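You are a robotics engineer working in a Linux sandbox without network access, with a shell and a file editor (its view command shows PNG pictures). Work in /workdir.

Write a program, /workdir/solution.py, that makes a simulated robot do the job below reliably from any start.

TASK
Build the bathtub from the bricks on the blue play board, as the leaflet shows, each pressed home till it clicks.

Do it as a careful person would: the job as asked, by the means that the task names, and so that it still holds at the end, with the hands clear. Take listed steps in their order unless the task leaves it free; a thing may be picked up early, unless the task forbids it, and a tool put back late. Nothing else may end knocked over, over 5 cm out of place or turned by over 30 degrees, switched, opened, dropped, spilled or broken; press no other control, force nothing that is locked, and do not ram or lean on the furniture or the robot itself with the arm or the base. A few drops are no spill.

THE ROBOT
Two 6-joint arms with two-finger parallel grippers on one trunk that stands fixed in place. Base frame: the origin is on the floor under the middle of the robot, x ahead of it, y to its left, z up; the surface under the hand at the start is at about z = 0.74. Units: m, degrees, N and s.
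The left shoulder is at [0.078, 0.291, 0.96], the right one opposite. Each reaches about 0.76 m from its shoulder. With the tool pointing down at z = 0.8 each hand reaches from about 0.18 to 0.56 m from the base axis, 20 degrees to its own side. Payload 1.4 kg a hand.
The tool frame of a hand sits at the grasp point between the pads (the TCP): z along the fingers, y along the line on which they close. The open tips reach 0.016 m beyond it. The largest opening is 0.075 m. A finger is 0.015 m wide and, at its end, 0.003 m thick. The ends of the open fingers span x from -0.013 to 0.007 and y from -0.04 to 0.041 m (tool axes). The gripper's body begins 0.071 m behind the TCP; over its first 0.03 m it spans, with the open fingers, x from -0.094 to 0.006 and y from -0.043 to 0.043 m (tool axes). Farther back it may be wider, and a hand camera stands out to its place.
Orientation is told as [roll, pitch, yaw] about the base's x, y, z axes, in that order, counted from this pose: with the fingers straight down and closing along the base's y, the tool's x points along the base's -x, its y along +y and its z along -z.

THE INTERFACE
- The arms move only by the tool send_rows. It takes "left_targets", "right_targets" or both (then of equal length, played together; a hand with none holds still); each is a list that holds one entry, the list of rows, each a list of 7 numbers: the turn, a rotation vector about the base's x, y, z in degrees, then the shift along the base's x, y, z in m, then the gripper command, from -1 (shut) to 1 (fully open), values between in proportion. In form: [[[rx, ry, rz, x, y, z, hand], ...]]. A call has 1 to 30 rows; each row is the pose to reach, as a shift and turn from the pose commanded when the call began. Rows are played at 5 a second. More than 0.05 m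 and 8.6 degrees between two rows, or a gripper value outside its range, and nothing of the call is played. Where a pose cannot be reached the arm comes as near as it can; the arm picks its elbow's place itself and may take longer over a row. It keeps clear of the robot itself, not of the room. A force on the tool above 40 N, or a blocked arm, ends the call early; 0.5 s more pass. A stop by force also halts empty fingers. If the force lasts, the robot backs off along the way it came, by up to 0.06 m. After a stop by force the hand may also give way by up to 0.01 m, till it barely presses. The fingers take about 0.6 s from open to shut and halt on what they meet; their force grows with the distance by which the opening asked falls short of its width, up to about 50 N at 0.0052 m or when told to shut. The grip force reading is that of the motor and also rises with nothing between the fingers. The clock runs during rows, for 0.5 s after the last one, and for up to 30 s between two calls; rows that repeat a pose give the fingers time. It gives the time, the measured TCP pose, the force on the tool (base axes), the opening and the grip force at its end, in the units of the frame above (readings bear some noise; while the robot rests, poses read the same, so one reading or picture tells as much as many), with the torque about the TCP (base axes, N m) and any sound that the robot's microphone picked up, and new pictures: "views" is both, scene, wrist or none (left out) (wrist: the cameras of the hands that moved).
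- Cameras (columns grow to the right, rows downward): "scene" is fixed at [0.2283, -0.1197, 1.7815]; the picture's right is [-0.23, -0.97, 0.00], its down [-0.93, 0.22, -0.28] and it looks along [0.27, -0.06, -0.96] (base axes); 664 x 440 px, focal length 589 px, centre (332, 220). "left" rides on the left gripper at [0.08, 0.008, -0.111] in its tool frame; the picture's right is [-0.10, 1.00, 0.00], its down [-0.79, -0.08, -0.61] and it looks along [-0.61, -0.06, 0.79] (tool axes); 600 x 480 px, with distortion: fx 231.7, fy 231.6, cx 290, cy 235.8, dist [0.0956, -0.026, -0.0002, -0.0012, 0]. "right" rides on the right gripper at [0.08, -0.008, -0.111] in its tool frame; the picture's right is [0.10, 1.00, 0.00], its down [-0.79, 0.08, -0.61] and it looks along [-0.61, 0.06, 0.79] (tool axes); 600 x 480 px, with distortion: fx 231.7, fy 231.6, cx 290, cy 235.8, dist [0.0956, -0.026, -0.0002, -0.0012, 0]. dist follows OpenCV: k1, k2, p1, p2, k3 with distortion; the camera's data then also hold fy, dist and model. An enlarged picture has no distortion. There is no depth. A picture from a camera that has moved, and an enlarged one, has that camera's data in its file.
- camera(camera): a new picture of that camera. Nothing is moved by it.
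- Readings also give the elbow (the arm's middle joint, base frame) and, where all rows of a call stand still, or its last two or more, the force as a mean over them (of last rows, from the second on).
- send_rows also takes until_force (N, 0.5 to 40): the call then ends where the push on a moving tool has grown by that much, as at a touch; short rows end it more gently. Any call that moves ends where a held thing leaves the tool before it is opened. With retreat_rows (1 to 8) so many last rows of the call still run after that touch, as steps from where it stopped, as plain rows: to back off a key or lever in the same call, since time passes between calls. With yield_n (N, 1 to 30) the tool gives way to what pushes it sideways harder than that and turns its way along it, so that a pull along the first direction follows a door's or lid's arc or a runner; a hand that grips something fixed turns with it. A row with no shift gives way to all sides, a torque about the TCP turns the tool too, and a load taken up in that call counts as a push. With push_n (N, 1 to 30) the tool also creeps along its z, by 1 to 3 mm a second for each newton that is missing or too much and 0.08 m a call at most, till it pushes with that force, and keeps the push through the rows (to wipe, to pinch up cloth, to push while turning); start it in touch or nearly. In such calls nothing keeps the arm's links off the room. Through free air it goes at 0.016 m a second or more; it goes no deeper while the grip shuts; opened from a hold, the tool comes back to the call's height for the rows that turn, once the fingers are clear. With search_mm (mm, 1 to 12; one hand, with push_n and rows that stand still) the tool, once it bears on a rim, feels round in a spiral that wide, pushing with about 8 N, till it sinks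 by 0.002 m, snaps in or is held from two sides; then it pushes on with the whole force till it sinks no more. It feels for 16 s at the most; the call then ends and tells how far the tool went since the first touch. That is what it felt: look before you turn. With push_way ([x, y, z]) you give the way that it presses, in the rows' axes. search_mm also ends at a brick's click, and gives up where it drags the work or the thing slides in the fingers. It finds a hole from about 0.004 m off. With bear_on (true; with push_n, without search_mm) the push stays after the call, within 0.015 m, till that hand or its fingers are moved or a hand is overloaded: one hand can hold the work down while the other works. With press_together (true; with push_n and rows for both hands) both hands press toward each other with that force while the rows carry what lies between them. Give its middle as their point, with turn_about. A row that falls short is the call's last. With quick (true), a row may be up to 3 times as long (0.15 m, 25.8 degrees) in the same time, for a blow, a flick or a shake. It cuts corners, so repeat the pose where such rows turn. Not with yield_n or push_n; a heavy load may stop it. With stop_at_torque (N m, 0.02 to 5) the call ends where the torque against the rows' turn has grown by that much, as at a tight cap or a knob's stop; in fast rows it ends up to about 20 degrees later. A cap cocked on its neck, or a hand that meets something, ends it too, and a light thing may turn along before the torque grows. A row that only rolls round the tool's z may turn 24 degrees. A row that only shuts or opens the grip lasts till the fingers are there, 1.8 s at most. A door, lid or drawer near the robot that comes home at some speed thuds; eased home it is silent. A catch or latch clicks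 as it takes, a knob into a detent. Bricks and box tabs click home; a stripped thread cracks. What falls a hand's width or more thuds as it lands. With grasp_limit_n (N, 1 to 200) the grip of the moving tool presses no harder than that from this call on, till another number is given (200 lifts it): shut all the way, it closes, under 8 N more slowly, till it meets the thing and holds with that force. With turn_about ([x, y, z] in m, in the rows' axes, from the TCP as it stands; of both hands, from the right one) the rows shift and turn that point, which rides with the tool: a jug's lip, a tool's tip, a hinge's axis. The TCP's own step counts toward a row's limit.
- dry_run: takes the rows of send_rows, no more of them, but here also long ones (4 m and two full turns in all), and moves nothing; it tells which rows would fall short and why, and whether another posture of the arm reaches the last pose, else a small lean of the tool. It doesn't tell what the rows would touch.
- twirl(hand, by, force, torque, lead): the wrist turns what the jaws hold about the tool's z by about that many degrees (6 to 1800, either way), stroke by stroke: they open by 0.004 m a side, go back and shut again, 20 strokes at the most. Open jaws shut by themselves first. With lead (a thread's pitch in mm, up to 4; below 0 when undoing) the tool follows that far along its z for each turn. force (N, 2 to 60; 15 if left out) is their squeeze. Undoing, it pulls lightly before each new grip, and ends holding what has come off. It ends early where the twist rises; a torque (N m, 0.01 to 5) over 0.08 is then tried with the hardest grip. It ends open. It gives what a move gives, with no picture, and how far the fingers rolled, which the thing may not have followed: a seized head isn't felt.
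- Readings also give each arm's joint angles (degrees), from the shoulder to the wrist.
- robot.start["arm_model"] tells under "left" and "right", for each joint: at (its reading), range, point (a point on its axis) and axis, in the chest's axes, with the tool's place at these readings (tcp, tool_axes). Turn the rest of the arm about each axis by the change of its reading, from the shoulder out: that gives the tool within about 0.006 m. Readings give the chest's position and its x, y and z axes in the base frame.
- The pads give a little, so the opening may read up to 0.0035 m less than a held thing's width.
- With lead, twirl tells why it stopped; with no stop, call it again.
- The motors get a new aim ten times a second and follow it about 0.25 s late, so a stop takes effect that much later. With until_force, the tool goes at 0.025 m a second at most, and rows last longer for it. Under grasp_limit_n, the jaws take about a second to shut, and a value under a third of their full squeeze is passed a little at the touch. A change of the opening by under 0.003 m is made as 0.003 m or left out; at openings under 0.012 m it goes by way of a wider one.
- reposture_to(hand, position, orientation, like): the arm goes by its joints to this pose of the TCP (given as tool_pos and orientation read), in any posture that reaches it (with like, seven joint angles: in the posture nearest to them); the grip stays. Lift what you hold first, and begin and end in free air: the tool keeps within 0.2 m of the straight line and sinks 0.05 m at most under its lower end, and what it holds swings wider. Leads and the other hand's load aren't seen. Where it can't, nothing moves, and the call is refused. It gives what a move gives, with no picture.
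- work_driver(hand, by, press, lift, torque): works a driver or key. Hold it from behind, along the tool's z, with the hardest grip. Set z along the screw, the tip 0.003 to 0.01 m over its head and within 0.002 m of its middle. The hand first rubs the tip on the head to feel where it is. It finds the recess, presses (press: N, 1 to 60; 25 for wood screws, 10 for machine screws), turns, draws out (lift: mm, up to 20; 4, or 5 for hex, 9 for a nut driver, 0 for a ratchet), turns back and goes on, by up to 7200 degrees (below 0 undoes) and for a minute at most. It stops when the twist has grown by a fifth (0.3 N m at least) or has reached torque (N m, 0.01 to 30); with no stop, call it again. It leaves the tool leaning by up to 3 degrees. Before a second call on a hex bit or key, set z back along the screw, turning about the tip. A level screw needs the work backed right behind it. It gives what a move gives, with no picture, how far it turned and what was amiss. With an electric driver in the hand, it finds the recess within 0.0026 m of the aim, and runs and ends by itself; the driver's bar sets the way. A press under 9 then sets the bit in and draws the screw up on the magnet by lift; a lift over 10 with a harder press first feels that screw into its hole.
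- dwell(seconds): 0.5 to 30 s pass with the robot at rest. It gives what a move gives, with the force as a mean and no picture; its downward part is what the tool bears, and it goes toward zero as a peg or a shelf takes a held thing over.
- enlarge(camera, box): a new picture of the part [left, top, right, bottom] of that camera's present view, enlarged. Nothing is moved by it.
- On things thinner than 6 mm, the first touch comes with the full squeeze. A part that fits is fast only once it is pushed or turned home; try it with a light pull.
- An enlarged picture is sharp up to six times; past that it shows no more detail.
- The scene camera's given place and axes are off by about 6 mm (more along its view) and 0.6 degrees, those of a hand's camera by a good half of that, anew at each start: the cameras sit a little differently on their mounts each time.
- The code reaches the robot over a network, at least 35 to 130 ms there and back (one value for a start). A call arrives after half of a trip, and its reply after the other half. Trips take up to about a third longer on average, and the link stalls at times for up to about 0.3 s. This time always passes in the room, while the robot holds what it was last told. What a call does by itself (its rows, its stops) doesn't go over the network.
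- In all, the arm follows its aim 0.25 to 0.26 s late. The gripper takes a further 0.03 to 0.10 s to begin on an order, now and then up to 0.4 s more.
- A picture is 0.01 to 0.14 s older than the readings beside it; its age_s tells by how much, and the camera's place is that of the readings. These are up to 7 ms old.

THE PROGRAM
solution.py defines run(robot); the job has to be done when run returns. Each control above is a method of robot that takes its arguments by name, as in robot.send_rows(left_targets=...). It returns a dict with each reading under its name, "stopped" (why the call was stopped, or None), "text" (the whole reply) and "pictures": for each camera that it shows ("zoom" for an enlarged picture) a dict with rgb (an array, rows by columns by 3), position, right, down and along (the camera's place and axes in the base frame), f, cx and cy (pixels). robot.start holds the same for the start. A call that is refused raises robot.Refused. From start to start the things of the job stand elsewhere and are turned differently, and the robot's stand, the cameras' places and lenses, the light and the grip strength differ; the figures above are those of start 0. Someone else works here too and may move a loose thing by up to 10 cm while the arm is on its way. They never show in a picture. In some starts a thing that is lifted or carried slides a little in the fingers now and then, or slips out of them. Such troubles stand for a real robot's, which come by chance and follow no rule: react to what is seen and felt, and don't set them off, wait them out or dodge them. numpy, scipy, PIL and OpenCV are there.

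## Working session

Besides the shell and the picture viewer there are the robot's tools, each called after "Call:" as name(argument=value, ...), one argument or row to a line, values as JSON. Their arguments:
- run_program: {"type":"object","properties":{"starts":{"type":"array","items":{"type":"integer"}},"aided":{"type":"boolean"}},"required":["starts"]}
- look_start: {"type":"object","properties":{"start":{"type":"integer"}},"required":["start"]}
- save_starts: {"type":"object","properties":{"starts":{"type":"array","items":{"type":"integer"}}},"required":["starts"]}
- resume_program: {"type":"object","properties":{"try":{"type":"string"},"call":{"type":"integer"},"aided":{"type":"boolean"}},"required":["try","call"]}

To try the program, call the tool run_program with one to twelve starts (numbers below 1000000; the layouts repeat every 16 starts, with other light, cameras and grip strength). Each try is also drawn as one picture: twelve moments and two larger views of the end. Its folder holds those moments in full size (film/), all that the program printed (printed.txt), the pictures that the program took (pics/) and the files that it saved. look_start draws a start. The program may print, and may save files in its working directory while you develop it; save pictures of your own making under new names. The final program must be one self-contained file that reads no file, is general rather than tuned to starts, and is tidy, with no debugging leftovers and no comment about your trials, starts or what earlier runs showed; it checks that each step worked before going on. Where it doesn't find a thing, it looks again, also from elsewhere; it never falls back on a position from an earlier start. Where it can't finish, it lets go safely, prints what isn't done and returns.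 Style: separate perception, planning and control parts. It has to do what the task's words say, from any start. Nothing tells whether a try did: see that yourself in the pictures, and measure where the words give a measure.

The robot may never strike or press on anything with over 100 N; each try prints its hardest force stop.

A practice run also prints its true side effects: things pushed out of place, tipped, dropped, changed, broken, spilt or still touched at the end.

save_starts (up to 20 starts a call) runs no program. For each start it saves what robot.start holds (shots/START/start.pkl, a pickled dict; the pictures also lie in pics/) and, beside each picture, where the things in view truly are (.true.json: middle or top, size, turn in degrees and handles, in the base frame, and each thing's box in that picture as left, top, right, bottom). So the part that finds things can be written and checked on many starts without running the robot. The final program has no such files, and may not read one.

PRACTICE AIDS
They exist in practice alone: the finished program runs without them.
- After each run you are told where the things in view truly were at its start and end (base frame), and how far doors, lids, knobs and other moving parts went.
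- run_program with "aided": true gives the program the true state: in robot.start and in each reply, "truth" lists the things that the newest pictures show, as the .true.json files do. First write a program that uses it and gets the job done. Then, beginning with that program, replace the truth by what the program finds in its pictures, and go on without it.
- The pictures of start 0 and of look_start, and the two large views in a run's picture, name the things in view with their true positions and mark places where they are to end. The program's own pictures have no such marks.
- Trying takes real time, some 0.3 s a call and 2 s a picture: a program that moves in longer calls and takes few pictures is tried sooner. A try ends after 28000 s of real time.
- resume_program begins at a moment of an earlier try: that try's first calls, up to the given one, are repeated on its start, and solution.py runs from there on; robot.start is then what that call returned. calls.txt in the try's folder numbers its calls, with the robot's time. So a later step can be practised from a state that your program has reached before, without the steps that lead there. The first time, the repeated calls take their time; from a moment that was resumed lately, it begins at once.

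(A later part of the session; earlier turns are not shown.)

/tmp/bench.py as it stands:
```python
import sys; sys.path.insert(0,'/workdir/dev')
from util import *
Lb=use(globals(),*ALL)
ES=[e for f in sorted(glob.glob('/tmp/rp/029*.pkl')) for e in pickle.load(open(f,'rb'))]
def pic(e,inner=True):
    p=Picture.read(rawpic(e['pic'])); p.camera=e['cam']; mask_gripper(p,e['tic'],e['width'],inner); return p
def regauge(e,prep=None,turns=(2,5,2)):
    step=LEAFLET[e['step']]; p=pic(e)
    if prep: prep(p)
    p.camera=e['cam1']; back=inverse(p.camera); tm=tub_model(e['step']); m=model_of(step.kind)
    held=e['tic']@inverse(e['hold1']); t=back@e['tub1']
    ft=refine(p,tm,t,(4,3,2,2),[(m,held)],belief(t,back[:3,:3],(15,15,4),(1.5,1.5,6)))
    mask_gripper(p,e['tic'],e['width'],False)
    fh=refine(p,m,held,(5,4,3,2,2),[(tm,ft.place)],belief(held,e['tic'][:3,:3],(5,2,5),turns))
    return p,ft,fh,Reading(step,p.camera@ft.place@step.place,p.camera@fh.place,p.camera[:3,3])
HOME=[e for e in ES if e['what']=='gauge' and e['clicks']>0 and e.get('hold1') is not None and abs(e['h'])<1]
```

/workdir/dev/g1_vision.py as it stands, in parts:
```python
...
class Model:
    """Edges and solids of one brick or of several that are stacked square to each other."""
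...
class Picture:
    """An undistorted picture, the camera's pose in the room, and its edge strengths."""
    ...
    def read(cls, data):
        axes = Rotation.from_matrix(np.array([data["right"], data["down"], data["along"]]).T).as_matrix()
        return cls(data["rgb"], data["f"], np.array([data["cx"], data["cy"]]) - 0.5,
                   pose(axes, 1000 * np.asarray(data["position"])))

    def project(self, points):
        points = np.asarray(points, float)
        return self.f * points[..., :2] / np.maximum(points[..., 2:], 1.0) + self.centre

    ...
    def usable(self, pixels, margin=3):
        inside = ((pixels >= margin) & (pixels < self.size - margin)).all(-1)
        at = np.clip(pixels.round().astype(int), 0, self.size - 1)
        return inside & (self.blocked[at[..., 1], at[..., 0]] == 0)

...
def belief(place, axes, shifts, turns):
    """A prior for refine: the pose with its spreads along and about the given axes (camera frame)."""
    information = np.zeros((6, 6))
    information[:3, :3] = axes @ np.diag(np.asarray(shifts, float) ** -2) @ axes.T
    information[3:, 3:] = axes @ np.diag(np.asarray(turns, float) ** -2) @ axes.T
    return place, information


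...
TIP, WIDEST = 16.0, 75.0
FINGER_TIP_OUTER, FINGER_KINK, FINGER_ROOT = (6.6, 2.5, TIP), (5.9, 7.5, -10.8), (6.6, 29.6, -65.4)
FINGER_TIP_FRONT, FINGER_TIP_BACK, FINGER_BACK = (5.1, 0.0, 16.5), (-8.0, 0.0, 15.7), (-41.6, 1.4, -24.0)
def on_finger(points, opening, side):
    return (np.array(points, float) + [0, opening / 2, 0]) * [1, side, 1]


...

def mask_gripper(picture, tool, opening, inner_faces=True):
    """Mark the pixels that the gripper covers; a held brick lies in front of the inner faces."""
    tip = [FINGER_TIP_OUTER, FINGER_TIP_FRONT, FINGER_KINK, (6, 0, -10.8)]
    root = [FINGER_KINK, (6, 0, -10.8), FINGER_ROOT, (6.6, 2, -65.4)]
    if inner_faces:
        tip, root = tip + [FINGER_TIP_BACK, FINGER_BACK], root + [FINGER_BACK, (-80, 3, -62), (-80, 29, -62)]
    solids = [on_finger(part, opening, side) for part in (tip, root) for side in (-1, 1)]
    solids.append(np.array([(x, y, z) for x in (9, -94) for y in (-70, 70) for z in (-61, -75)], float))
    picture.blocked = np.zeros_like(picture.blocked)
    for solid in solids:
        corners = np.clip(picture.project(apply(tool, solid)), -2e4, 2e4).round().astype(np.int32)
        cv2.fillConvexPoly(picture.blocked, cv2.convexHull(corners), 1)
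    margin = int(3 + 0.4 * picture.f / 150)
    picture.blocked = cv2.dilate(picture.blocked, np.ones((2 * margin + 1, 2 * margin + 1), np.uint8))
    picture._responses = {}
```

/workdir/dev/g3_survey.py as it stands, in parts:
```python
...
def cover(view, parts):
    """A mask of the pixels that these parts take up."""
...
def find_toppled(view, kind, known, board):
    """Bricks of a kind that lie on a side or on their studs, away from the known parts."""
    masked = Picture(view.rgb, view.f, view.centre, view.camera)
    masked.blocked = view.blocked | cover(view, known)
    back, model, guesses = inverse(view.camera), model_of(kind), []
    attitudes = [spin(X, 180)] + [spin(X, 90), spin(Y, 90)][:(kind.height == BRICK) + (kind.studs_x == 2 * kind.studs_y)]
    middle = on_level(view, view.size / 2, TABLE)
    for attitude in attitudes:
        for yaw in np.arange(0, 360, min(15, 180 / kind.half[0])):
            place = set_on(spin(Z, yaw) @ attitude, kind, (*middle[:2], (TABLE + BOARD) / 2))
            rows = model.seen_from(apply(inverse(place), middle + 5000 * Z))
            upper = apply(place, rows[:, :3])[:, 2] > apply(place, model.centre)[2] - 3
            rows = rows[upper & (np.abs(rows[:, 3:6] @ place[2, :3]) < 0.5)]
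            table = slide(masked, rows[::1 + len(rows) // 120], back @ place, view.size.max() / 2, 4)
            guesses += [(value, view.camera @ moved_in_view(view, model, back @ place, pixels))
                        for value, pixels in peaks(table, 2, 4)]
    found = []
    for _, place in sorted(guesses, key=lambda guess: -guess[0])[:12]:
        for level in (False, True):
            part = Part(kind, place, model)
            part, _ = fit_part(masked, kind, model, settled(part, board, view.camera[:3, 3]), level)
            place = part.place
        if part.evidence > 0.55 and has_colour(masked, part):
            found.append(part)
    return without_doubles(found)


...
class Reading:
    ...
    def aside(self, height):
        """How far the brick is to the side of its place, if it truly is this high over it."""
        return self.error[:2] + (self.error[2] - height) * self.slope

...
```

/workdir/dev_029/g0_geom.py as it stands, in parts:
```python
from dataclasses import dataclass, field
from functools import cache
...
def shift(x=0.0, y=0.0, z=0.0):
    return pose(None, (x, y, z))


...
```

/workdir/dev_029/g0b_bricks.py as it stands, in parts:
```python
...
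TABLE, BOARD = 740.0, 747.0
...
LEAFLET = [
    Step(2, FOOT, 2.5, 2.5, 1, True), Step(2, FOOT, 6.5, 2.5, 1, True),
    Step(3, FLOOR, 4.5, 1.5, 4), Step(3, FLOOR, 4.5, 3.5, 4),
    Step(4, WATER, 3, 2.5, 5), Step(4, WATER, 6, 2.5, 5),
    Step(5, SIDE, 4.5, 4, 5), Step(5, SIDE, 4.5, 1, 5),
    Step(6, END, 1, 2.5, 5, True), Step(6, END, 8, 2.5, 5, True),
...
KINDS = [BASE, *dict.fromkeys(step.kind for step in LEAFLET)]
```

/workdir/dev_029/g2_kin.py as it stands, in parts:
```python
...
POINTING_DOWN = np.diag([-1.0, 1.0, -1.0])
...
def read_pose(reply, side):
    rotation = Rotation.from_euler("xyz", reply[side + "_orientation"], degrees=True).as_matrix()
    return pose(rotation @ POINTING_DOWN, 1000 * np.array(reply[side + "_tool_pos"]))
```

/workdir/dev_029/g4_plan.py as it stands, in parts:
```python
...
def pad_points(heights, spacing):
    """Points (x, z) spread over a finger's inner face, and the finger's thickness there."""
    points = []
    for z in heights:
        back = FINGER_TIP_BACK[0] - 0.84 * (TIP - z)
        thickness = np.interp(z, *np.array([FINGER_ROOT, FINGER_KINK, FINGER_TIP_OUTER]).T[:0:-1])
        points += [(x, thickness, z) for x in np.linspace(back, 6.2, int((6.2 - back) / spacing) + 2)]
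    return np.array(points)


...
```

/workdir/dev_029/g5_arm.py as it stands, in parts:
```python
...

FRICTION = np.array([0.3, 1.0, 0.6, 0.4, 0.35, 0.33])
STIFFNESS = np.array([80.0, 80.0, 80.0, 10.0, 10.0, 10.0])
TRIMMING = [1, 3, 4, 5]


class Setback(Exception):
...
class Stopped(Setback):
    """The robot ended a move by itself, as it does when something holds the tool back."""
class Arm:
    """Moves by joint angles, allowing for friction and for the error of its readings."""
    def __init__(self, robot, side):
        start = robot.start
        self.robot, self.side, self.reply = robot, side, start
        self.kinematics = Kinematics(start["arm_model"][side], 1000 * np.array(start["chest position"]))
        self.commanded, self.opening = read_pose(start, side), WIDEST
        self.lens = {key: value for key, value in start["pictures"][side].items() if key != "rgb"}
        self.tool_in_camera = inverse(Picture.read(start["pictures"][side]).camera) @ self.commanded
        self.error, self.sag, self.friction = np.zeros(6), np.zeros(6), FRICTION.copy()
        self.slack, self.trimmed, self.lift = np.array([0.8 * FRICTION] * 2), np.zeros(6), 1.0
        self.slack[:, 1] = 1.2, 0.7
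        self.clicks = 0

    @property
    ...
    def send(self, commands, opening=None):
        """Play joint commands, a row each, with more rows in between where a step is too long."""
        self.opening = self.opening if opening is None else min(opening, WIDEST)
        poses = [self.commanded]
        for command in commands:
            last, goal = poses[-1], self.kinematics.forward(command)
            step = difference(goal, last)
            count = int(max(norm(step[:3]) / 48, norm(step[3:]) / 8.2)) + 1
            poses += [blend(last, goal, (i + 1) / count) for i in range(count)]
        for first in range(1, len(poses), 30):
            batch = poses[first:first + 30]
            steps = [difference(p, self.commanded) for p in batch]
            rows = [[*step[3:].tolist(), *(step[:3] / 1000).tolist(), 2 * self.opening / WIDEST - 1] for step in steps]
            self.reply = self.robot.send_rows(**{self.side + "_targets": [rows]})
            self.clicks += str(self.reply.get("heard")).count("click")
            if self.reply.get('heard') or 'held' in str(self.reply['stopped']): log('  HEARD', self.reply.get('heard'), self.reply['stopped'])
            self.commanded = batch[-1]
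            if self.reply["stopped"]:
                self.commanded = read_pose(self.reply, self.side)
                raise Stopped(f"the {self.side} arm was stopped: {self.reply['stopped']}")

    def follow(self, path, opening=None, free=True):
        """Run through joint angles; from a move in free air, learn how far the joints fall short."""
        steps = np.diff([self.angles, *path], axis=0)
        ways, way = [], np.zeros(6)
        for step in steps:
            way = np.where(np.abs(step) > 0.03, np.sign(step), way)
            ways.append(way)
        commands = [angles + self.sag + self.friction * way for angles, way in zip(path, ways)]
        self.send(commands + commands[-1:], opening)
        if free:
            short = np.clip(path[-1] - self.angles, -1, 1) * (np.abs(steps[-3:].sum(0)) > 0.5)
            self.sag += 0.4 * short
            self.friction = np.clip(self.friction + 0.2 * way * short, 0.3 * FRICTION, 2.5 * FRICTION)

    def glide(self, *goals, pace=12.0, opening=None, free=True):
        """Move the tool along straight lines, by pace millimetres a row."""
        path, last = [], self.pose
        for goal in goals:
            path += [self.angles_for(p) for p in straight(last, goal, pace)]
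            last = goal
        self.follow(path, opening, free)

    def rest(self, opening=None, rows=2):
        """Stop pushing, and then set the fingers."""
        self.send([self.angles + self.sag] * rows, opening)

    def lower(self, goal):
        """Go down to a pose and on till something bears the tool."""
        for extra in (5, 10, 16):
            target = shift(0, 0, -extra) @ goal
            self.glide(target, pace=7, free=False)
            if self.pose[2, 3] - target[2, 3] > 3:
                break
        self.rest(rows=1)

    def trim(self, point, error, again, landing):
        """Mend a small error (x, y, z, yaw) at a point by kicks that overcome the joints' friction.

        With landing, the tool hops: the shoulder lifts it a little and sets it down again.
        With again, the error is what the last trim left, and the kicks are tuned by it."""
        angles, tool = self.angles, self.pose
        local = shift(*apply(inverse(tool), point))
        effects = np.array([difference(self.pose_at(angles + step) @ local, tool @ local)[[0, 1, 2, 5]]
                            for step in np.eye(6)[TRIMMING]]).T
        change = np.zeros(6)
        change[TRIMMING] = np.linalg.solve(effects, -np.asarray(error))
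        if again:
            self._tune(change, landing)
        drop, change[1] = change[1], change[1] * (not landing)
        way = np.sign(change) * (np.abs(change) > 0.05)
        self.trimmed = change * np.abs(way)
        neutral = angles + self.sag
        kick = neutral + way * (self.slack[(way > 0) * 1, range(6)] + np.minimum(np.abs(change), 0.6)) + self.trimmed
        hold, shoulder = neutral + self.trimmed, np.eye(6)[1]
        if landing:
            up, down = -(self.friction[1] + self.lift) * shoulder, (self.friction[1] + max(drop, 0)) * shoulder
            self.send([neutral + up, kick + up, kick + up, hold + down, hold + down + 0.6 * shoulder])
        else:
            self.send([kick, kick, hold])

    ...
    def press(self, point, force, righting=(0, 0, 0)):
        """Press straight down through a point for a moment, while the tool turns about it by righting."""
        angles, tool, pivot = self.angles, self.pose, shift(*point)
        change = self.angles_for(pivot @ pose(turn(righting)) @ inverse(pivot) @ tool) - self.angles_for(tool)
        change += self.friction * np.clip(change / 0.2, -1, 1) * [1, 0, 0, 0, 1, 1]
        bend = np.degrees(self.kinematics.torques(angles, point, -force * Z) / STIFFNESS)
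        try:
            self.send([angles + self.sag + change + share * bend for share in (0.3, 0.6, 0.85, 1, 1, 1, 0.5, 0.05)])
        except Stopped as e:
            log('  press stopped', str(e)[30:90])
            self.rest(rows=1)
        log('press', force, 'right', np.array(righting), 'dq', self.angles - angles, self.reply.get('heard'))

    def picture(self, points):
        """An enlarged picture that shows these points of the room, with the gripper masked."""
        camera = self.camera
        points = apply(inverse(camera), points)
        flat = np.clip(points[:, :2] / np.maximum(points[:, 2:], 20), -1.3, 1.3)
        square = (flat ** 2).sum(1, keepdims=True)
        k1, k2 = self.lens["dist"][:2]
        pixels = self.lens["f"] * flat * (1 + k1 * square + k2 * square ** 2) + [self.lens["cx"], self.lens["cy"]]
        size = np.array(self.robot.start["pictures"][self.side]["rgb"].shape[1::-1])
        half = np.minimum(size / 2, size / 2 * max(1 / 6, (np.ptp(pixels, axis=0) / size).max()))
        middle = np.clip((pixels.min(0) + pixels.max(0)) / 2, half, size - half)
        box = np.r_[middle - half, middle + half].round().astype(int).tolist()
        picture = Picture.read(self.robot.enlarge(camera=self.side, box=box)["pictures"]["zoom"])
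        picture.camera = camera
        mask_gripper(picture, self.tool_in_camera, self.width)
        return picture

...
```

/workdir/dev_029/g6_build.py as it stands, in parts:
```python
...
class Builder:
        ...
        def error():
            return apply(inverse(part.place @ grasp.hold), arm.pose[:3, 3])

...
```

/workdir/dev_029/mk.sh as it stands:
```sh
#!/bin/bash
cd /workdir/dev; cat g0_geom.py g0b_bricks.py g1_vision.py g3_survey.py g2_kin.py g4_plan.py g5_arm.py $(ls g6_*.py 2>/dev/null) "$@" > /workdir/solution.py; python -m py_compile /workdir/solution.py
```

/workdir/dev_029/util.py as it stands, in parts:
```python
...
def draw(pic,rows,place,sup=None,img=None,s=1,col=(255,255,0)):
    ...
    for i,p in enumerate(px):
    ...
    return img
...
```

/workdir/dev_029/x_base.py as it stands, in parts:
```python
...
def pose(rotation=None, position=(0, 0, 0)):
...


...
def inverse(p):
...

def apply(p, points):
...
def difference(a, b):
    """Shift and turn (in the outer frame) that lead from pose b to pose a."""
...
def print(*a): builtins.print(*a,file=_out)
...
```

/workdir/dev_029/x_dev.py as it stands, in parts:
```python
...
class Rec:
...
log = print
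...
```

```bash
cat > /tmp/b4.py <<'E'
exec(open('/tmp/bench.py').read())
ims=[]
for run,n in (('029_start25',271),('029_start25',289),('029_start25',353),('029_start25',415)):
    e=min([e for e in ES if e['run']==run and e['what']=='gauge' and e.get('hold1') is not None],key=lambda e:abs(e['n']-n))
    p,ft,fh,r=regauge(e); c=p.project(apply(fh.place,[0,0,12])).astype(int)
    p.rgb=(255*(p.rgb/255.)**.55).astype(np.uint8); p.rgb[p.blocked>0]=p.rgb[p.blocked>0]*.75
    im=draw(p,fh.rows,fh.place,fh.support,s=3); x,y=3*c
    im=np.pad(im,((400,400),(400,400),(0,0))); ims.append(im[y+400-330:y+400+330,x+400-200:x+400+200]); print(e['n'],r.error,difference(inverse(e['tic'])@fh.place,inverse(e['shut'])))
cv2.imwrite('/tmp/m.jpg',np.hstack(ims)[...,::-1])
E
python /tmp/b4.py
```

```text
271 [-1.12  2.79  8.75  0.2  -0.01  0.52] [-0.29 -0.32  2.4   0.68  0.68  0.34]
289 [ 0.58 -0.4   2.39 -0.27 -0.64 -0.05] [-0.46 -0.45  2.69  1.1   0.71  0.1 ]
353 [ 2.66  1.23  8.71  3.34 -0.8  -1.53] [-1.67 -0.04  0.19 -0.41 -0.78  0.99]
415 [ 0.07  1.06 17.72  0.18 -0.68  0.  ] [ 0.63  0.19  4.58 -0.06  2.24  0.01]
```

View /tmp/m.jpg

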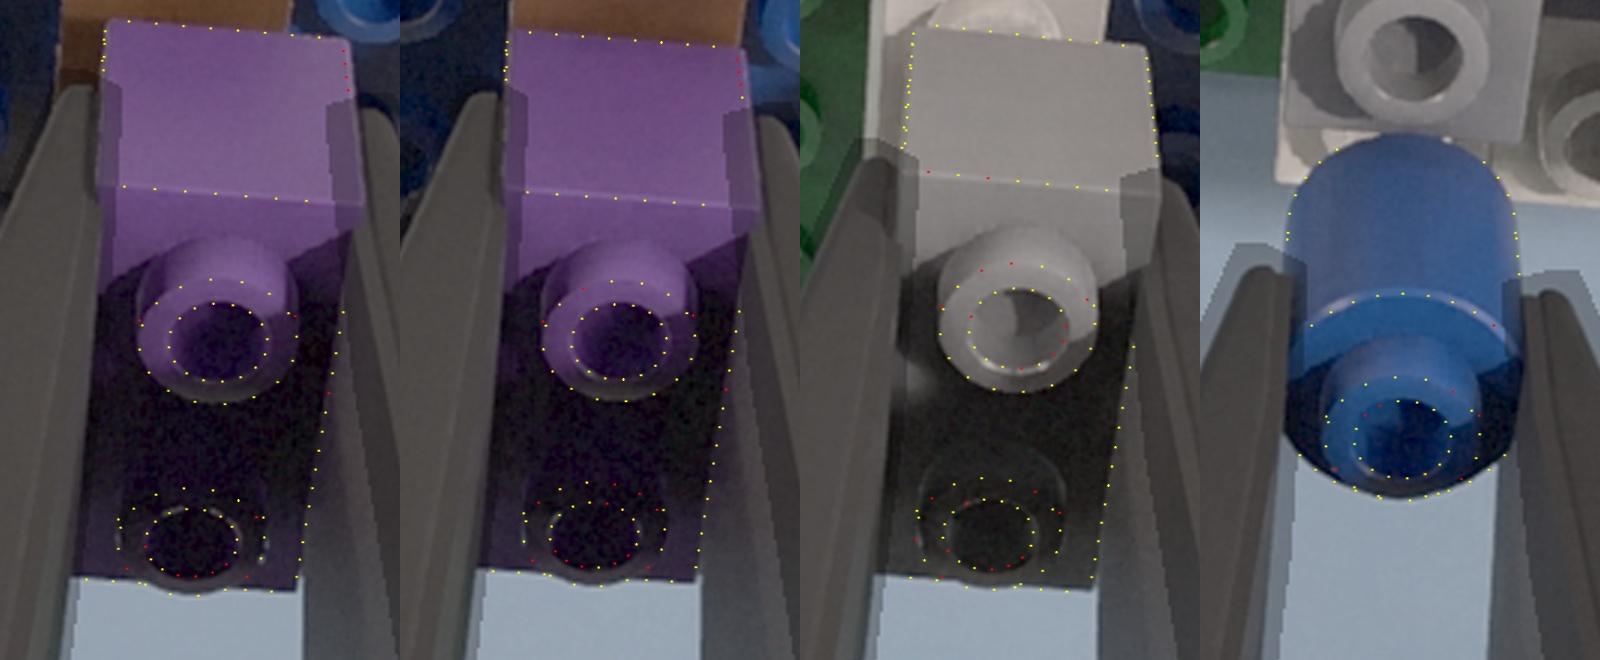

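```bash
cd /workdir/dev; python - <<'E'
s=open('g1_vision.py').read()
a=s.index('def mask_gripper')
s=s[:a]+'''def gripper_mask(picture, tool, opening, inner_faces=True):
    """The pixels that the gripper covers; a held brick lies in front of the inner faces."""
    tip = [FINGER_TIP_OUTER, FINGER_TIP_FRONT, FINGER_KINK, (6, 0, -10.8)]
    root = [FINGER_KINK, (6, 0, -10.8), FINGER_ROOT, (6.6, 2, -65.4)]
    if inner_faces:
        tip, root = tip + [FINGER_TIP_BACK, FINGER_BACK], root + [FINGER_BACK, (-80, 3, -62), (-80, 29, -62)]
    solids = [on_finger(part, opening, side) for part in (tip, root) for side in (-1, 1)]
    solids.append(np.array([(x, y, z) for x in (9, -94) for y in (-70, 70) for z in (-61, -75)], float))
    mask = np.zeros_like(picture.blocked)
    for solid in solids:
        corners = np.clip(picture.project(apply(tool, solid)), -2e4, 2e4).round().astype(np.int32)
        cv2.fillConvexPoly(mask, cv2.convexHull(corners), 1)
    margin = int(3 + 0.4 * picture.f / 150)
    return cv2.dilate(mask, np.ones((2 * margin + 1, 2 * margin + 1), np.uint8))


def finger_back(z):
    """Where a finger's slanted back is along the tool's x."""
    return FINGER_TIP_BACK[0] - 0.84 * (TIP - z)


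class Fingers:
    """Screens those edges of a held brick that lie under the pads or behind the fingers."""

    def __init__(self, picture, tool, opening):
        self.tool, self.opening = tool, opening
        self.picture = picture.masked(gripper_mask(picture, tool, opening, inner_faces=False))

    def hides(self, points, eye, grow):
        x, y, z = points.T
        pinched = (np.abs(np.abs(y) - self.opening / 2) < 1.5) & (z < TIP + 1) & (x > finger_back(z) - 1.5)
        return (x < 7.5) & (pinched | ~self.picture.usable(self.picture.project(apply(self.tool, points))))
'''
s=s.replace('''    def project(self, points):''','''    def masked(self, blocked):
        """The same picture with other pixels left out."""
        other = copy(self)
        other.blocked, other._responses = blocked, {}
        return other

    def project(self, points):''',1)
open('g1_vision.py','w').write(s)
s=open('g0_geom.py').read(); s=s.replace("from dataclasses","from copy import copy\nfrom dataclasses"); open('g0_geom.py','w').write(s)
s=open('g3_survey.py').read()
s=s.replace('''    masked = Picture(view.rgb, view.f, view.centre, view.camera)
    masked.blocked = view.blocked | cover(view, known)
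''','''    masked = view.masked(view.blocked | cover(view, known))
''')
open('g3_survey.py','w').write(s)
s=open('g4_plan.py').read(); s=s.replace("        back = FINGER_TIP_BACK[0] - 0.84 * (TIP - z)\n","        back = finger_back(z)\n"); open('g4_plan.py','w').write(s)
s=open('/tmp/bench.py').read()
s=s.replace("mask_gripper(p,e['tic'],e['width'],inner); return p","p.blocked=gripper_mask(p,e['tic'],e['width'],inner); return p")
s=s.replace("    mask_gripper(p,e['tic'],e['width'],False)\n","    fg=Fingers(p,e['tic'],e['width']); p=p.masked(0*p.blocked)\n").replace("[(tm,ft.place)],belief(held","[(tm,ft.place),(fg,e['tic'])],belief(held").replace("(5,4,3,2,2)","(10,7,5,4,3,2,2)")
open('/tmp/bench.py','w').write(s)
s=open('/tmp/b2.py').read().replace(",prep)",")")
s+='''
R={}
for e in HOME:
    if e['run'][-2:] in('24','26') and e['step']==2: continue
    p,ft,fh,r=regauge(e); R.setdefault(str(LEAFLET[e['step']].kind),[]).append([*r.error[2:],r.centred_height,r.aside(r.centred_height)[1],ft.score,fh.score])
print('home z roll pitch yaw h cross')
for k,v in R.items(): v=np.array(v); print('%-22s'%k,len(v),v.mean(0),v.std(0)[:6])
for run,ns in (('029_start25',(283,285,287,289,303)),('029_start21',range(330,400,6)),('029_start18',(185,189,195)),('029_start20',range(130,165,4))):
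  for n in ns:
    e=min([e for e in G if e['run']==run],key=lambda e:abs(e['n']-n)); p,ft,fh,r=regauge(e); print(run[-2:],e['n'],'z%.1f h%.1f c%.2f'%(r.error[2],r.centred_height,r.aside(r.centred_height)[1]),end=' | ')
  print()
'''
open('/tmp/b2.py','w').write(s)
E
python /tmp/b2.py
```

```text
engaged: z h cross lean twist  min | median | max
yellow 2x4 brick       22 [ 3.29  3.12 -0.05  0.01  0.  ] [ 3.47  3.51 -0.01  0.08  0.01] [4.87 4.06 0.18 0.54 0.13]
white 2x8 plate        21 [ 0.22  0.29 -0.02  0.01  0.  ] [ 3.44  3.45 -0.    0.12  0.02] [3.94 3.8  0.08 0.55 0.28]
blue 2x3 plate         19 [ 3.04  3.15 -0.09  0.    0.01] [ 3.34  3.59 -0.01  0.12  0.03] [4.23 3.79 0.11 0.25 0.09]
white 1x6 brick        14 [ 1.21  0.19 -0.02  0.01  0.  ] [ 3.58  3.28 -0.    0.08  0.03] [4.34 3.44 0.02 0.5  0.13]
white 1x4 brick        7 [ 3.06  2.65 -0.24  0.    0.  ] [ 4.35  3.08 -0.05  0.04  0.03] [5.01 4.58 0.07 0.3  0.11]
pink 2x2 round brick   2 [3.2  3.38 0.01 0.06 0.04] [3.43 3.53 0.03 0.07 0.05] [3.66 3.69 0.04 0.08 0.06]
brown 1x4 plate        2 [ 2.46  2.89 -0.18  0.04  0.01] [3.06 3.2  0.11 0.04 0.02] [3.66 3.51 0.39 0.05 0.03]
grey 1x2 brick         1 [ 2.86  3.1  -0.07  0.06  0.12] [ 2.86  3.1  -0.07  0.06  0.12] [ 2.86  3.1  -0.07  0.06  0.12]
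free: y roll yaw ypad
white 2x8 plate        19 [ 0.07 -0.04 -0.07  0.06] [0.05 0.37 0.21 0.04]
blue 2x3 plate         15 [ 0.04 -0.13 -0.01  0.  ] [0.07 0.4  0.51 0.06]
yellow 2x4 brick       18 [ 0.06 -0.18 -0.03  0.02] [0.08 0.3  0.12 0.03]
white 1x4 brick        9 [-0.1   0.56 -0.05  0.03] [0.3  0.88 0.08 0.08]
white 1x6 brick        12 [-0.12 -0.03 -0.07 -0.12] [0.4  1.11 0.1  0.07]
pink 2x2 round brick   1 [0.09 0.1  0.1  0.11] [0. 0. 0. 0.]
brown 1x4 plate        2 [-0.06  0.72  0.03  0.  ] [0.01 0.02 0.04 0.01]
purple 1x2 brick       4 [-0.27  0.89  0.28 -0.07] [0.08 0.26 0.23 0.06]
grey 1x2 brick         6 [-0.05  0.08  0.41 -0.03] [0.13 0.63 0.15 0.09]
home z roll pitch yaw h cross
yellow 2x4 brick       21 [ 0.3  -0.01  0.07  0.03 -0.    0.01  0.86  0.84] [0.06 0.09 0.07 0.04 0.05 0.03]
white 2x8 plate        20 [ 0.63 -0.04 -0.05 -0.01 -0.01 -0.02  0.83  0.86] [2.65 0.1  0.23 0.09 0.18 0.08]
blue 2x3 plate         19 [ 0.2  -0.02 -0.27 -0.03  0.09 -0.03  0.86  0.78] [0.11 0.12 0.11 0.09 0.05 0.05]
white 1x6 brick        14 [ 0.52  0.23  0.07  0.04 -0.07 -0.    0.85  0.82] [0.17 0.13 0.11 0.05 0.05 0.01]
white 1x4 brick        7 [ 0.6  -0.21  0.31  0.12 -0.1  -0.03  0.81  0.8 ] [0.09 0.22 0.14 0.05 0.06 0.07]
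pink 2x2 round brick   2 [0.24 0.28 0.1  0.18 0.02 0.16 0.79 0.79] [0.08 0.09 0.15 0.07 0.09 0.04]
brown 1x4 plate        2 [ 0.09 -0.88  0.23  0.01 -0.04 -0.09  0.76  0.74] [0.01 0.18 0.03 0.04 0.03 0.  ]
grey 1x2 brick         1 [ 0.62 -1.88  0.75  0.52 -0.16 -0.6   0.72  0.7 ] [0. 0. 0. 0. 0. 0.]
25 283 z3.1 h3.7 c-0.42 | 25 285 z2.5 h3.0 c-0.32 | 25 287 z2.6 h3.1 c-0.45 | 25 289 z2.5 h3.1 c-0.37 | 25 303 z2.5 h3.1 c-0.39 | 
21 329 z5.4 h8.2 c0.20 | 21 335 z5.1 h6.6 c0.72 | 21 341 z3.9 h2.8 c-0.20 | 21 347 z3.0 h3.3 c-0.36 | 21 353 z3.5 h3.4 c-0.33 | 21 359 z1.9 h2.3 c-0.42 | 21 365 z2.5 h2.4 c-0.49 | 21 371 z1.9 h1.8 c-0.19 | 21 377 z1.6 h1.3 c-0.44 | 21 383 z1.7 h1.4 c-0.37 | 21 389 z1.2 h1.2 c-0.21 | 21 391 z2.3 h0.2 c-0.00 | 
18 185 z4.7 h2.7 c-0.06 | 18 189 z5.2 h3.1 c-0.13 | 18 195 z5.3 h3.3 c-0.18 | 
20 129 z0.4 h-0.1 c0.00 | 20 138 z36.6 h37.9 c-0.01 | 20 138 z36.6 h37.9 c-0.01 | 20 142 z4.3 h5.5 c-0.06 | 20 146 z8.9 h10.0 c-0.22 | 20 150 z8.8 h9.6 c-0.10 | 20 154 z12.1 h12.0 c-0.10 | 20 158 z3.9 h3.1 c-0.04 | 20 162 z4.9 h3.9 c-0.24 | 
```

```bash
cat > /tmp/b5.py <<'E'
exec(open('/tmp/bench.py').read())
G=[e for e in ES if e['what']=='gauge' and e.get('hold1') is not None]
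def get(run,n): return min([e for e in G if e['run'][-2:]==run],key=lambda e:abs(e['n']-n))
sets={'purple eng':[get('25',n) for n in (285,287,289,303)]+[get('21',n) for n in (347,353)],'grey':[e for e in HOME if e['step']==13],'brown':[e for e in HOME if e['step']==11],'end':[e for e in HOME if e['step'] in(8,9)],'end eng':[get('18',n) for n in (187,189,195)],'pink':[e for e in HOME if e['step']==10]}
for sp,rp in ((1.5,16),(.7,16),(.4,12)):
    M={k:Model([(k,pose())],sp,rp) for k in KINDS[1:]}
    model_of=M.get; print(sp,rp,'z roll pitch yaw h cross')
    for k,S in sets.items():
        v=np.array([[*r.error[2:],r.centred_height,r.aside(r.centred_height)[1]] for r in [regauge(e)[3] for e in S]]); print('  %-11s'%k,v.mean(0),v.std(0))
E
python /tmp/b5.py
```

```text
1.5 16 z roll pitch yaw h cross
  purple eng  [ 2.77 -0.28 -0.79  0.05  3.16 -0.37] [0.39 0.27 0.81 0.31 0.13 0.04]
  grey        [ 0.62 -1.88  0.75  0.52 -0.16 -0.6 ] [0. 0. 0. 0. 0. 0.]
  brown       [ 0.09 -0.88  0.23  0.01 -0.04 -0.09] [0.01 0.18 0.03 0.04 0.03 0.  ]
  end         [ 0.6  -0.21  0.31  0.12 -0.1  -0.03] [0.09 0.22 0.14 0.05 0.06 0.07]
  end eng     [ 5.12  0.24  0.11  0.18  3.08 -0.13] [0.13 0.08 0.42 0.08 0.14 0.04]
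  pink        [0.24 0.28 0.1  0.18 0.02 0.16] [0.08 0.09 0.15 0.07 0.09 0.04]
0.7 16 z roll pitch yaw h cross
  purple eng  [ 2.66 -0.13 -0.14  0.06  3.01 -0.36] [0.21 0.1  0.33 0.27 0.17 0.02]
  grey        [ 0.79 -1.89  1.2   0.47 -0.33 -0.59] [0. 0. 0. 0. 0. 0.]
  brown       [-0.22 -0.84  0.1  -0.03  0.01 -0.09] [0.04 0.35 0.05 0.02 0.03 0.03]
  end         [ 0.84 -0.29  0.48  0.17 -0.18 -0.05] [0.74 0.29 0.51 0.07 0.24 0.09]
  end eng     [ 5.27  0.43  0.29  0.29  3.08 -0.09] [0.15 0.16 0.39 0.07 0.15 0.03]
  pink        [ 0.38  0.34  0.26  0.25 -0.1   0.19] [0.01 0.09 0.27 0.17 0.16 0.04]
0.4 12 z roll pitch yaw h cross
  purple eng  [ 2.73 -0.03 -0.08  0.1   3.02 -0.34] [0.21 0.14 0.31 0.29 0.17 0.03]
  grey        [ 4.6   0.23  3.9   1.51 -1.34 -0.07] [0. 0. 0. 0. 0. 0.]
  brown       [-0.22 -0.65  0.48 -0.05  0.18 -0.08] [0.13 0.51 0.12 0.01 0.01 0.04]
  end         [ 0.88 -0.23  0.5   0.2  -0.17 -0.03] [0.99 0.25 0.67 0.09 0.25 0.08]
  end eng     [ 5.67  0.83  0.43  0.33  3.21 -0.05] [0.16 0.18 0.37 0.08 0.14 0.03]
  pink        [ 0.45  0.16  0.35  0.2  -0.18  0.1 ] [0.07 0.01 0.15 0.11 0.1  0.  ]
```

```bash
cd /workdir/dev; python - <<'E'
s=open('g5_arm.py').read()
def rep(a,b):
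    global s
    assert a in s,a
    s=s.replace(a,b)
rep("FRICTION = np.array([0.3, 1.0, 0.6, 0.4, 0.35, 0.33])","FRICTION = np.array([0.24, 0.84, 0.52, 0.38, 0.4, 0.34])")
rep('''        self.error, self.sag, self.friction = np.zeros(6), np.zeros(6), FRICTION.copy()
''','''        self.error, self.friction = np.zeros(6), FRICTION.copy()
''')
rep("        self.clicks = 0\n","        self.clicks, self.adrift = 0, True\n")
rep('''            if self.reply["stopped"]:
                self.commanded = read_pose(self.reply, self.side)
                raise Stopped(f"the {self.side} arm was stopped: {self.reply['stopped']}")
''','''            if self.reply["stopped"]:
                self.commanded, self.adrift = read_pose(self.reply, self.side), True
                raise Stopped(f"the {self.side} arm {self.reply['stopped'].split(';')[0]}")

    def anchor(self):
        """Rows count from the last command, which a stop leaves unsure: give the present pose outright."""
        if self.adrift:
            here = self.reply
            try:
                self.reply = self.robot.reposture_to(
                    hand=self.side, position=here[self.side + "_tool_pos"],
                    orientation=here[self.side + "_orientation"], like=here[self.side + "_joint angles"])
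            except self.robot.Refused:
                return
            self.commanded, self.adrift = read_pose(here, self.side), False
''')
a=s.index("    def follow"); b=s.index("    def glide")
s=s[:a]+'''    def follow(self, path, opening=None, free=True):
        """Run through joint angles. In free air, learn the joints' friction; else a stop just means a touch."""
        steps = np.diff([self.angles, *path], axis=0)
        commands, way = [], np.zeros(6)
        for angles, step in zip(path, steps):
            way = np.where(np.abs(step) > 0.03, np.sign(step), way)
            commands.append(angles + self.friction * way)
        if not free:
            return self.push(commands + commands[-1:], opening)
        self.send(commands + commands[-1:], opening)
        if not self.adrift and path[-1][2] > 45:
            short = np.clip(path[-1] - self.angles, -0.5, 0.5) * (np.abs(steps[-3:].sum(0)) > 0.8)
            self.friction = np.clip(self.friction + 0.2 * way * short, 0.5 * FRICTION, 2 * FRICTION)

    def push(self, commands, opening=None):
        """Play commands against something that bears the tool; after a stop, the arm springs back a little."""
        try:
            self.send(commands, opening)
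        except Stopped as e:
            log('  push stopped', str(e)[30:90])
            self.commanded = shift(0, 0, -SPRING_BACK) @ self.commanded
            self.rest(rows=1)

'''+s[b:]
rep("TRIMMING = [1, 3, 4, 5]\n","TRIMMING = [1, 3, 4, 5]\nSPRING_BACK = 2.5\n")
rep("self.send([self.angles + self.sag] * rows, opening)","self.send([self.angles] * rows, opening)")
a=s.index("    def lower"); b=s.index("    def trim")
s=s[:a]+'''    def lower(self, goal):
        """Go down to a pose and on till something bears the tool."""
        last = np.inf
        for extra in (4, 10, 16, 22):
            self.glide(shift(0, 0, -extra) @ goal, pace=7, free=False)
            height = self.pose[2, 3]
            if height > goal[2, 3] - extra + 7 or height > last - 2.5:
                break
            last = height
        self.rest(rows=1)

'''+s[b:]
rep('''        neutral = angles + self.sag
        kick = neutral + way''','''        kick = angles + way''')
rep("hold, shoulder = neutral + self.trimmed","hold, shoulder = angles + self.trimmed")
rep("self.send([neutral + up, kick","self.push([angles + up, kick")
rep("self.send([kick, kick, hold])","self.push([kick, kick, hold])")
a=s.index("        try:\n            self.send([angles + self.sag + change"); b=s.index("        log('press'")
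s=s[:a]+"        self.push([angles + change + share * bend for share in (0.3, 0.6, 0.85, 1, 1, 1, 0.5, 0.05)])\n"+s[b:]
rep("        mask_gripper(picture, self.tool_in_camera, self.width)\n","        picture.blocked = gripper_mask(picture, self.tool_in_camera, self.width)\n")
open('g5_arm.py','w').write(s)
E
cat > /tmp/x.py <<'E'
def run(robot):
    robot=Rec(robot); a=Arm(robot,'right')
    def probe(tag):
        q0=a.angles; r=[]
        for s in (1,-1):
            a.send([q0-s*2.5]*2+[q0-s,q0,q0]); r.append(a.angles-q0)
        print(tag,'t',a.reply['time'],'offset',(r[0]+r[1])/2,'fric',(r[1]-r[0])/2)
    def anchor():
        a.adrift=True; p=a.pose; t=a.reply['time']; t0=time.time(); a.anchor(); print('anchor',a.adrift,'dt',a.reply['time']-t,'rt %.1f'%(time.time()-t0),difference(a.pose,p),a.reply['stopped'],a.reply['text'].split('chest axes')[1][55:300])
    try:
        probe('start'); anchor(); probe('anchored')
        g=pose(POINTING_DOWN,(330,-300,TABLE+50)); a.glide(g,pace=30,opening=0)
        a.commanded=shift(0,0,6)@a.commanded; probe('wrong by 6'); anchor(); probe('anchored')
        a.lower(shift(0,0,-34)@g); print('down',a.pose[:3,3]); 
        a.press(a.pose[:3,3],55); a.glide(g); probe('after stop %s'%a.adrift); anchor(); probe('anchored')
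    except Exception: print(traceback.format_exc()[-600:])
E
cat g0_geom.py g0b_bricks.py g1_vision.py g3_survey.py g2_kin.py g4_plan.py g5_arm.py x_dev.py /tmp/x.py > ../solution.py
```

```text
(no output)
```

Call:
run_program(
  starts=[4],
)

```text
start 4: the program ran to its end; ended at 32 s after 22 calls; force stops 1, the hardest at 46 N; side effects: none; picture: runs/030_start4/film.png
truly, at the start (base frame, m): green base plate middle [0.507, -0.221, 0.753], turned 91.0 degrees; yellow two-by-four brick middle [0.449, -0.017, 0.759], turned 98.0 degrees; yellow two-by-four brick middle [0.464, 0.15, 0.759], turned -89.0 degrees; white two-by-eight building plate middle [0.435, -0.401, 0.752], turned 53.0 degrees; white two-by-eight building plate middle [0.523, 0.024, 0.753], turned 91.0 degrees; blue two-by-three building plate middle [0.595, -0.6, 0.753], turned -168.0 degrees; blue two-by-three building plate middle [0.619, -0.341, 0.753], turned -156.0 degrees; white one-by-six brick middle [0.514, -0.453, 0.759], turned 90.0 degrees; white one-by-six brick middle [0.639, -0.029, 0.759], turned 108.0 degrees; white one-by-four brick middle [0.558, -0.479, 0.759], turned -69.0 degrees; white one-by-four brick middle [0.493, -0.095, 0.759], turned -91.0 degrees; pink round brick middle [0.578, 0.018, 0.759], turned -168.0 degrees; brown one-by-four building plate middle [0.516, 0.148, 0.753], turned 88.0 degrees; purple one-by-two brick middle [0.616, -0.481, 0.759], turned 46.0 degrees; red round brick middle [0.592, -0.059, 0.759], turned 72.0 degrees; blue round brick middle [0.57, 0.157, 0.759], turned -171.0 degrees
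truly, at the end (base frame, m): green base plate middle [0.507, -0.221, 0.753], turned 91.0 degrees; yellow two-by-four brick middle [0.449, -0.017, 0.759], turned 98.0 degrees; yellow two-by-four brick middle [0.464, 0.15, 0.759], turned -89.0 degrees; white two-by-eight building plate middle [0.435, -0.401, 0.752], turned 53.0 degrees; white two-by-eight building plate middle [0.523, 0.024, 0.753], turned 91.0 degrees; blue two-by-three building plate middle [0.595, -0.6, 0.753], turned -168.0 degrees; blue two-by-three building plate middle [0.619, -0.341, 0.753], turned -156.0 degrees; white one-by-six brick middle [0.514, -0.453, 0.759], turned 90.0 degrees; white one-by-six brick middle [0.639, -0.029, 0.759], turned 108.0 degrees; white one-by-four brick middle [0.558, -0.479, 0.759], turned -69.0 degrees; white one-by-four brick middle [0.493, -0.095, 0.759], turned -91.0 degrees; pink round brick middle [0.578, 0.018, 0.759], turned -168.0 degrees; brown one-by-four building plate middle [0.516, 0.148, 0.753], turned 88.0 degrees; purple one-by-two brick middle [0.616, -0.481, 0.759], turned 46.0 degrees; red round brick middle [0.592, -0.059, 0.759], turned 72.0 degrees; blue round brick middle [0.57, 0.157, 0.759], turned -171.0 degrees
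```

```bash
cat /workdir/runs/030_start4/out.txt
```

```text
start t 3.2 offset [-0.05  0.3  -0.4   0.2  -0.    0.  ] fric [0.35 0.5  0.7  0.2  0.4  0.3 ]
anchor False dt 0.6999999999999997 rt 1.3 [-0.59  0.6   0.17 -0.02  0.14  0.1 ] None 
anchored t 7.0 offset [ 0.1  -0.05  0.1  -0.05  0.05  0.05] fric [0.2  0.45 0.6  0.15 0.35 0.15]
wrong by 6 t 13.1 offset [ 0.25  1.    0.15 -0.95  0.    0.2 ] fric [0.35 0.7  0.55 0.25 0.5  0.5 ]
anchor False dt 0.8000000000000007 rt 1.4 [ 0.84 -0.28 -0.18 -0.1  -0.2   0.  ] None 
anchored t 17.1 offset [ 0.1   0.15  0.   -0.05  0.1   0.05] fric [0.4  0.55 0.3  0.65 0.5  0.35]
down [ 325.33 -298.82  755.66]
  push stopped  (right hand): the force on the tool passed its limit at 46 
press 55 right [0 0 0] dq [-0.1  0.2  0.3  1.1  0.   0. ] None
after stop True t 27.9 offset [-0.    0.5   0.3  -1.8   0.1   0.05] fric [0.1  0.5  0.4  0.5  0.3  0.25]
anchor False dt 0.8000000000000007 rt 1.9 [ 0.42 -0.36 -0.07 -0.1  -0.1   0.1 ] None tops so far: 1, the hardest at 46 N
anchored t 31.8 offset [ 0.15 -0.2   0.4  -0.15 -0.05  0.2 ] fric [0.35 0.7  0.3  0.35 0.45 0.3 ]
```

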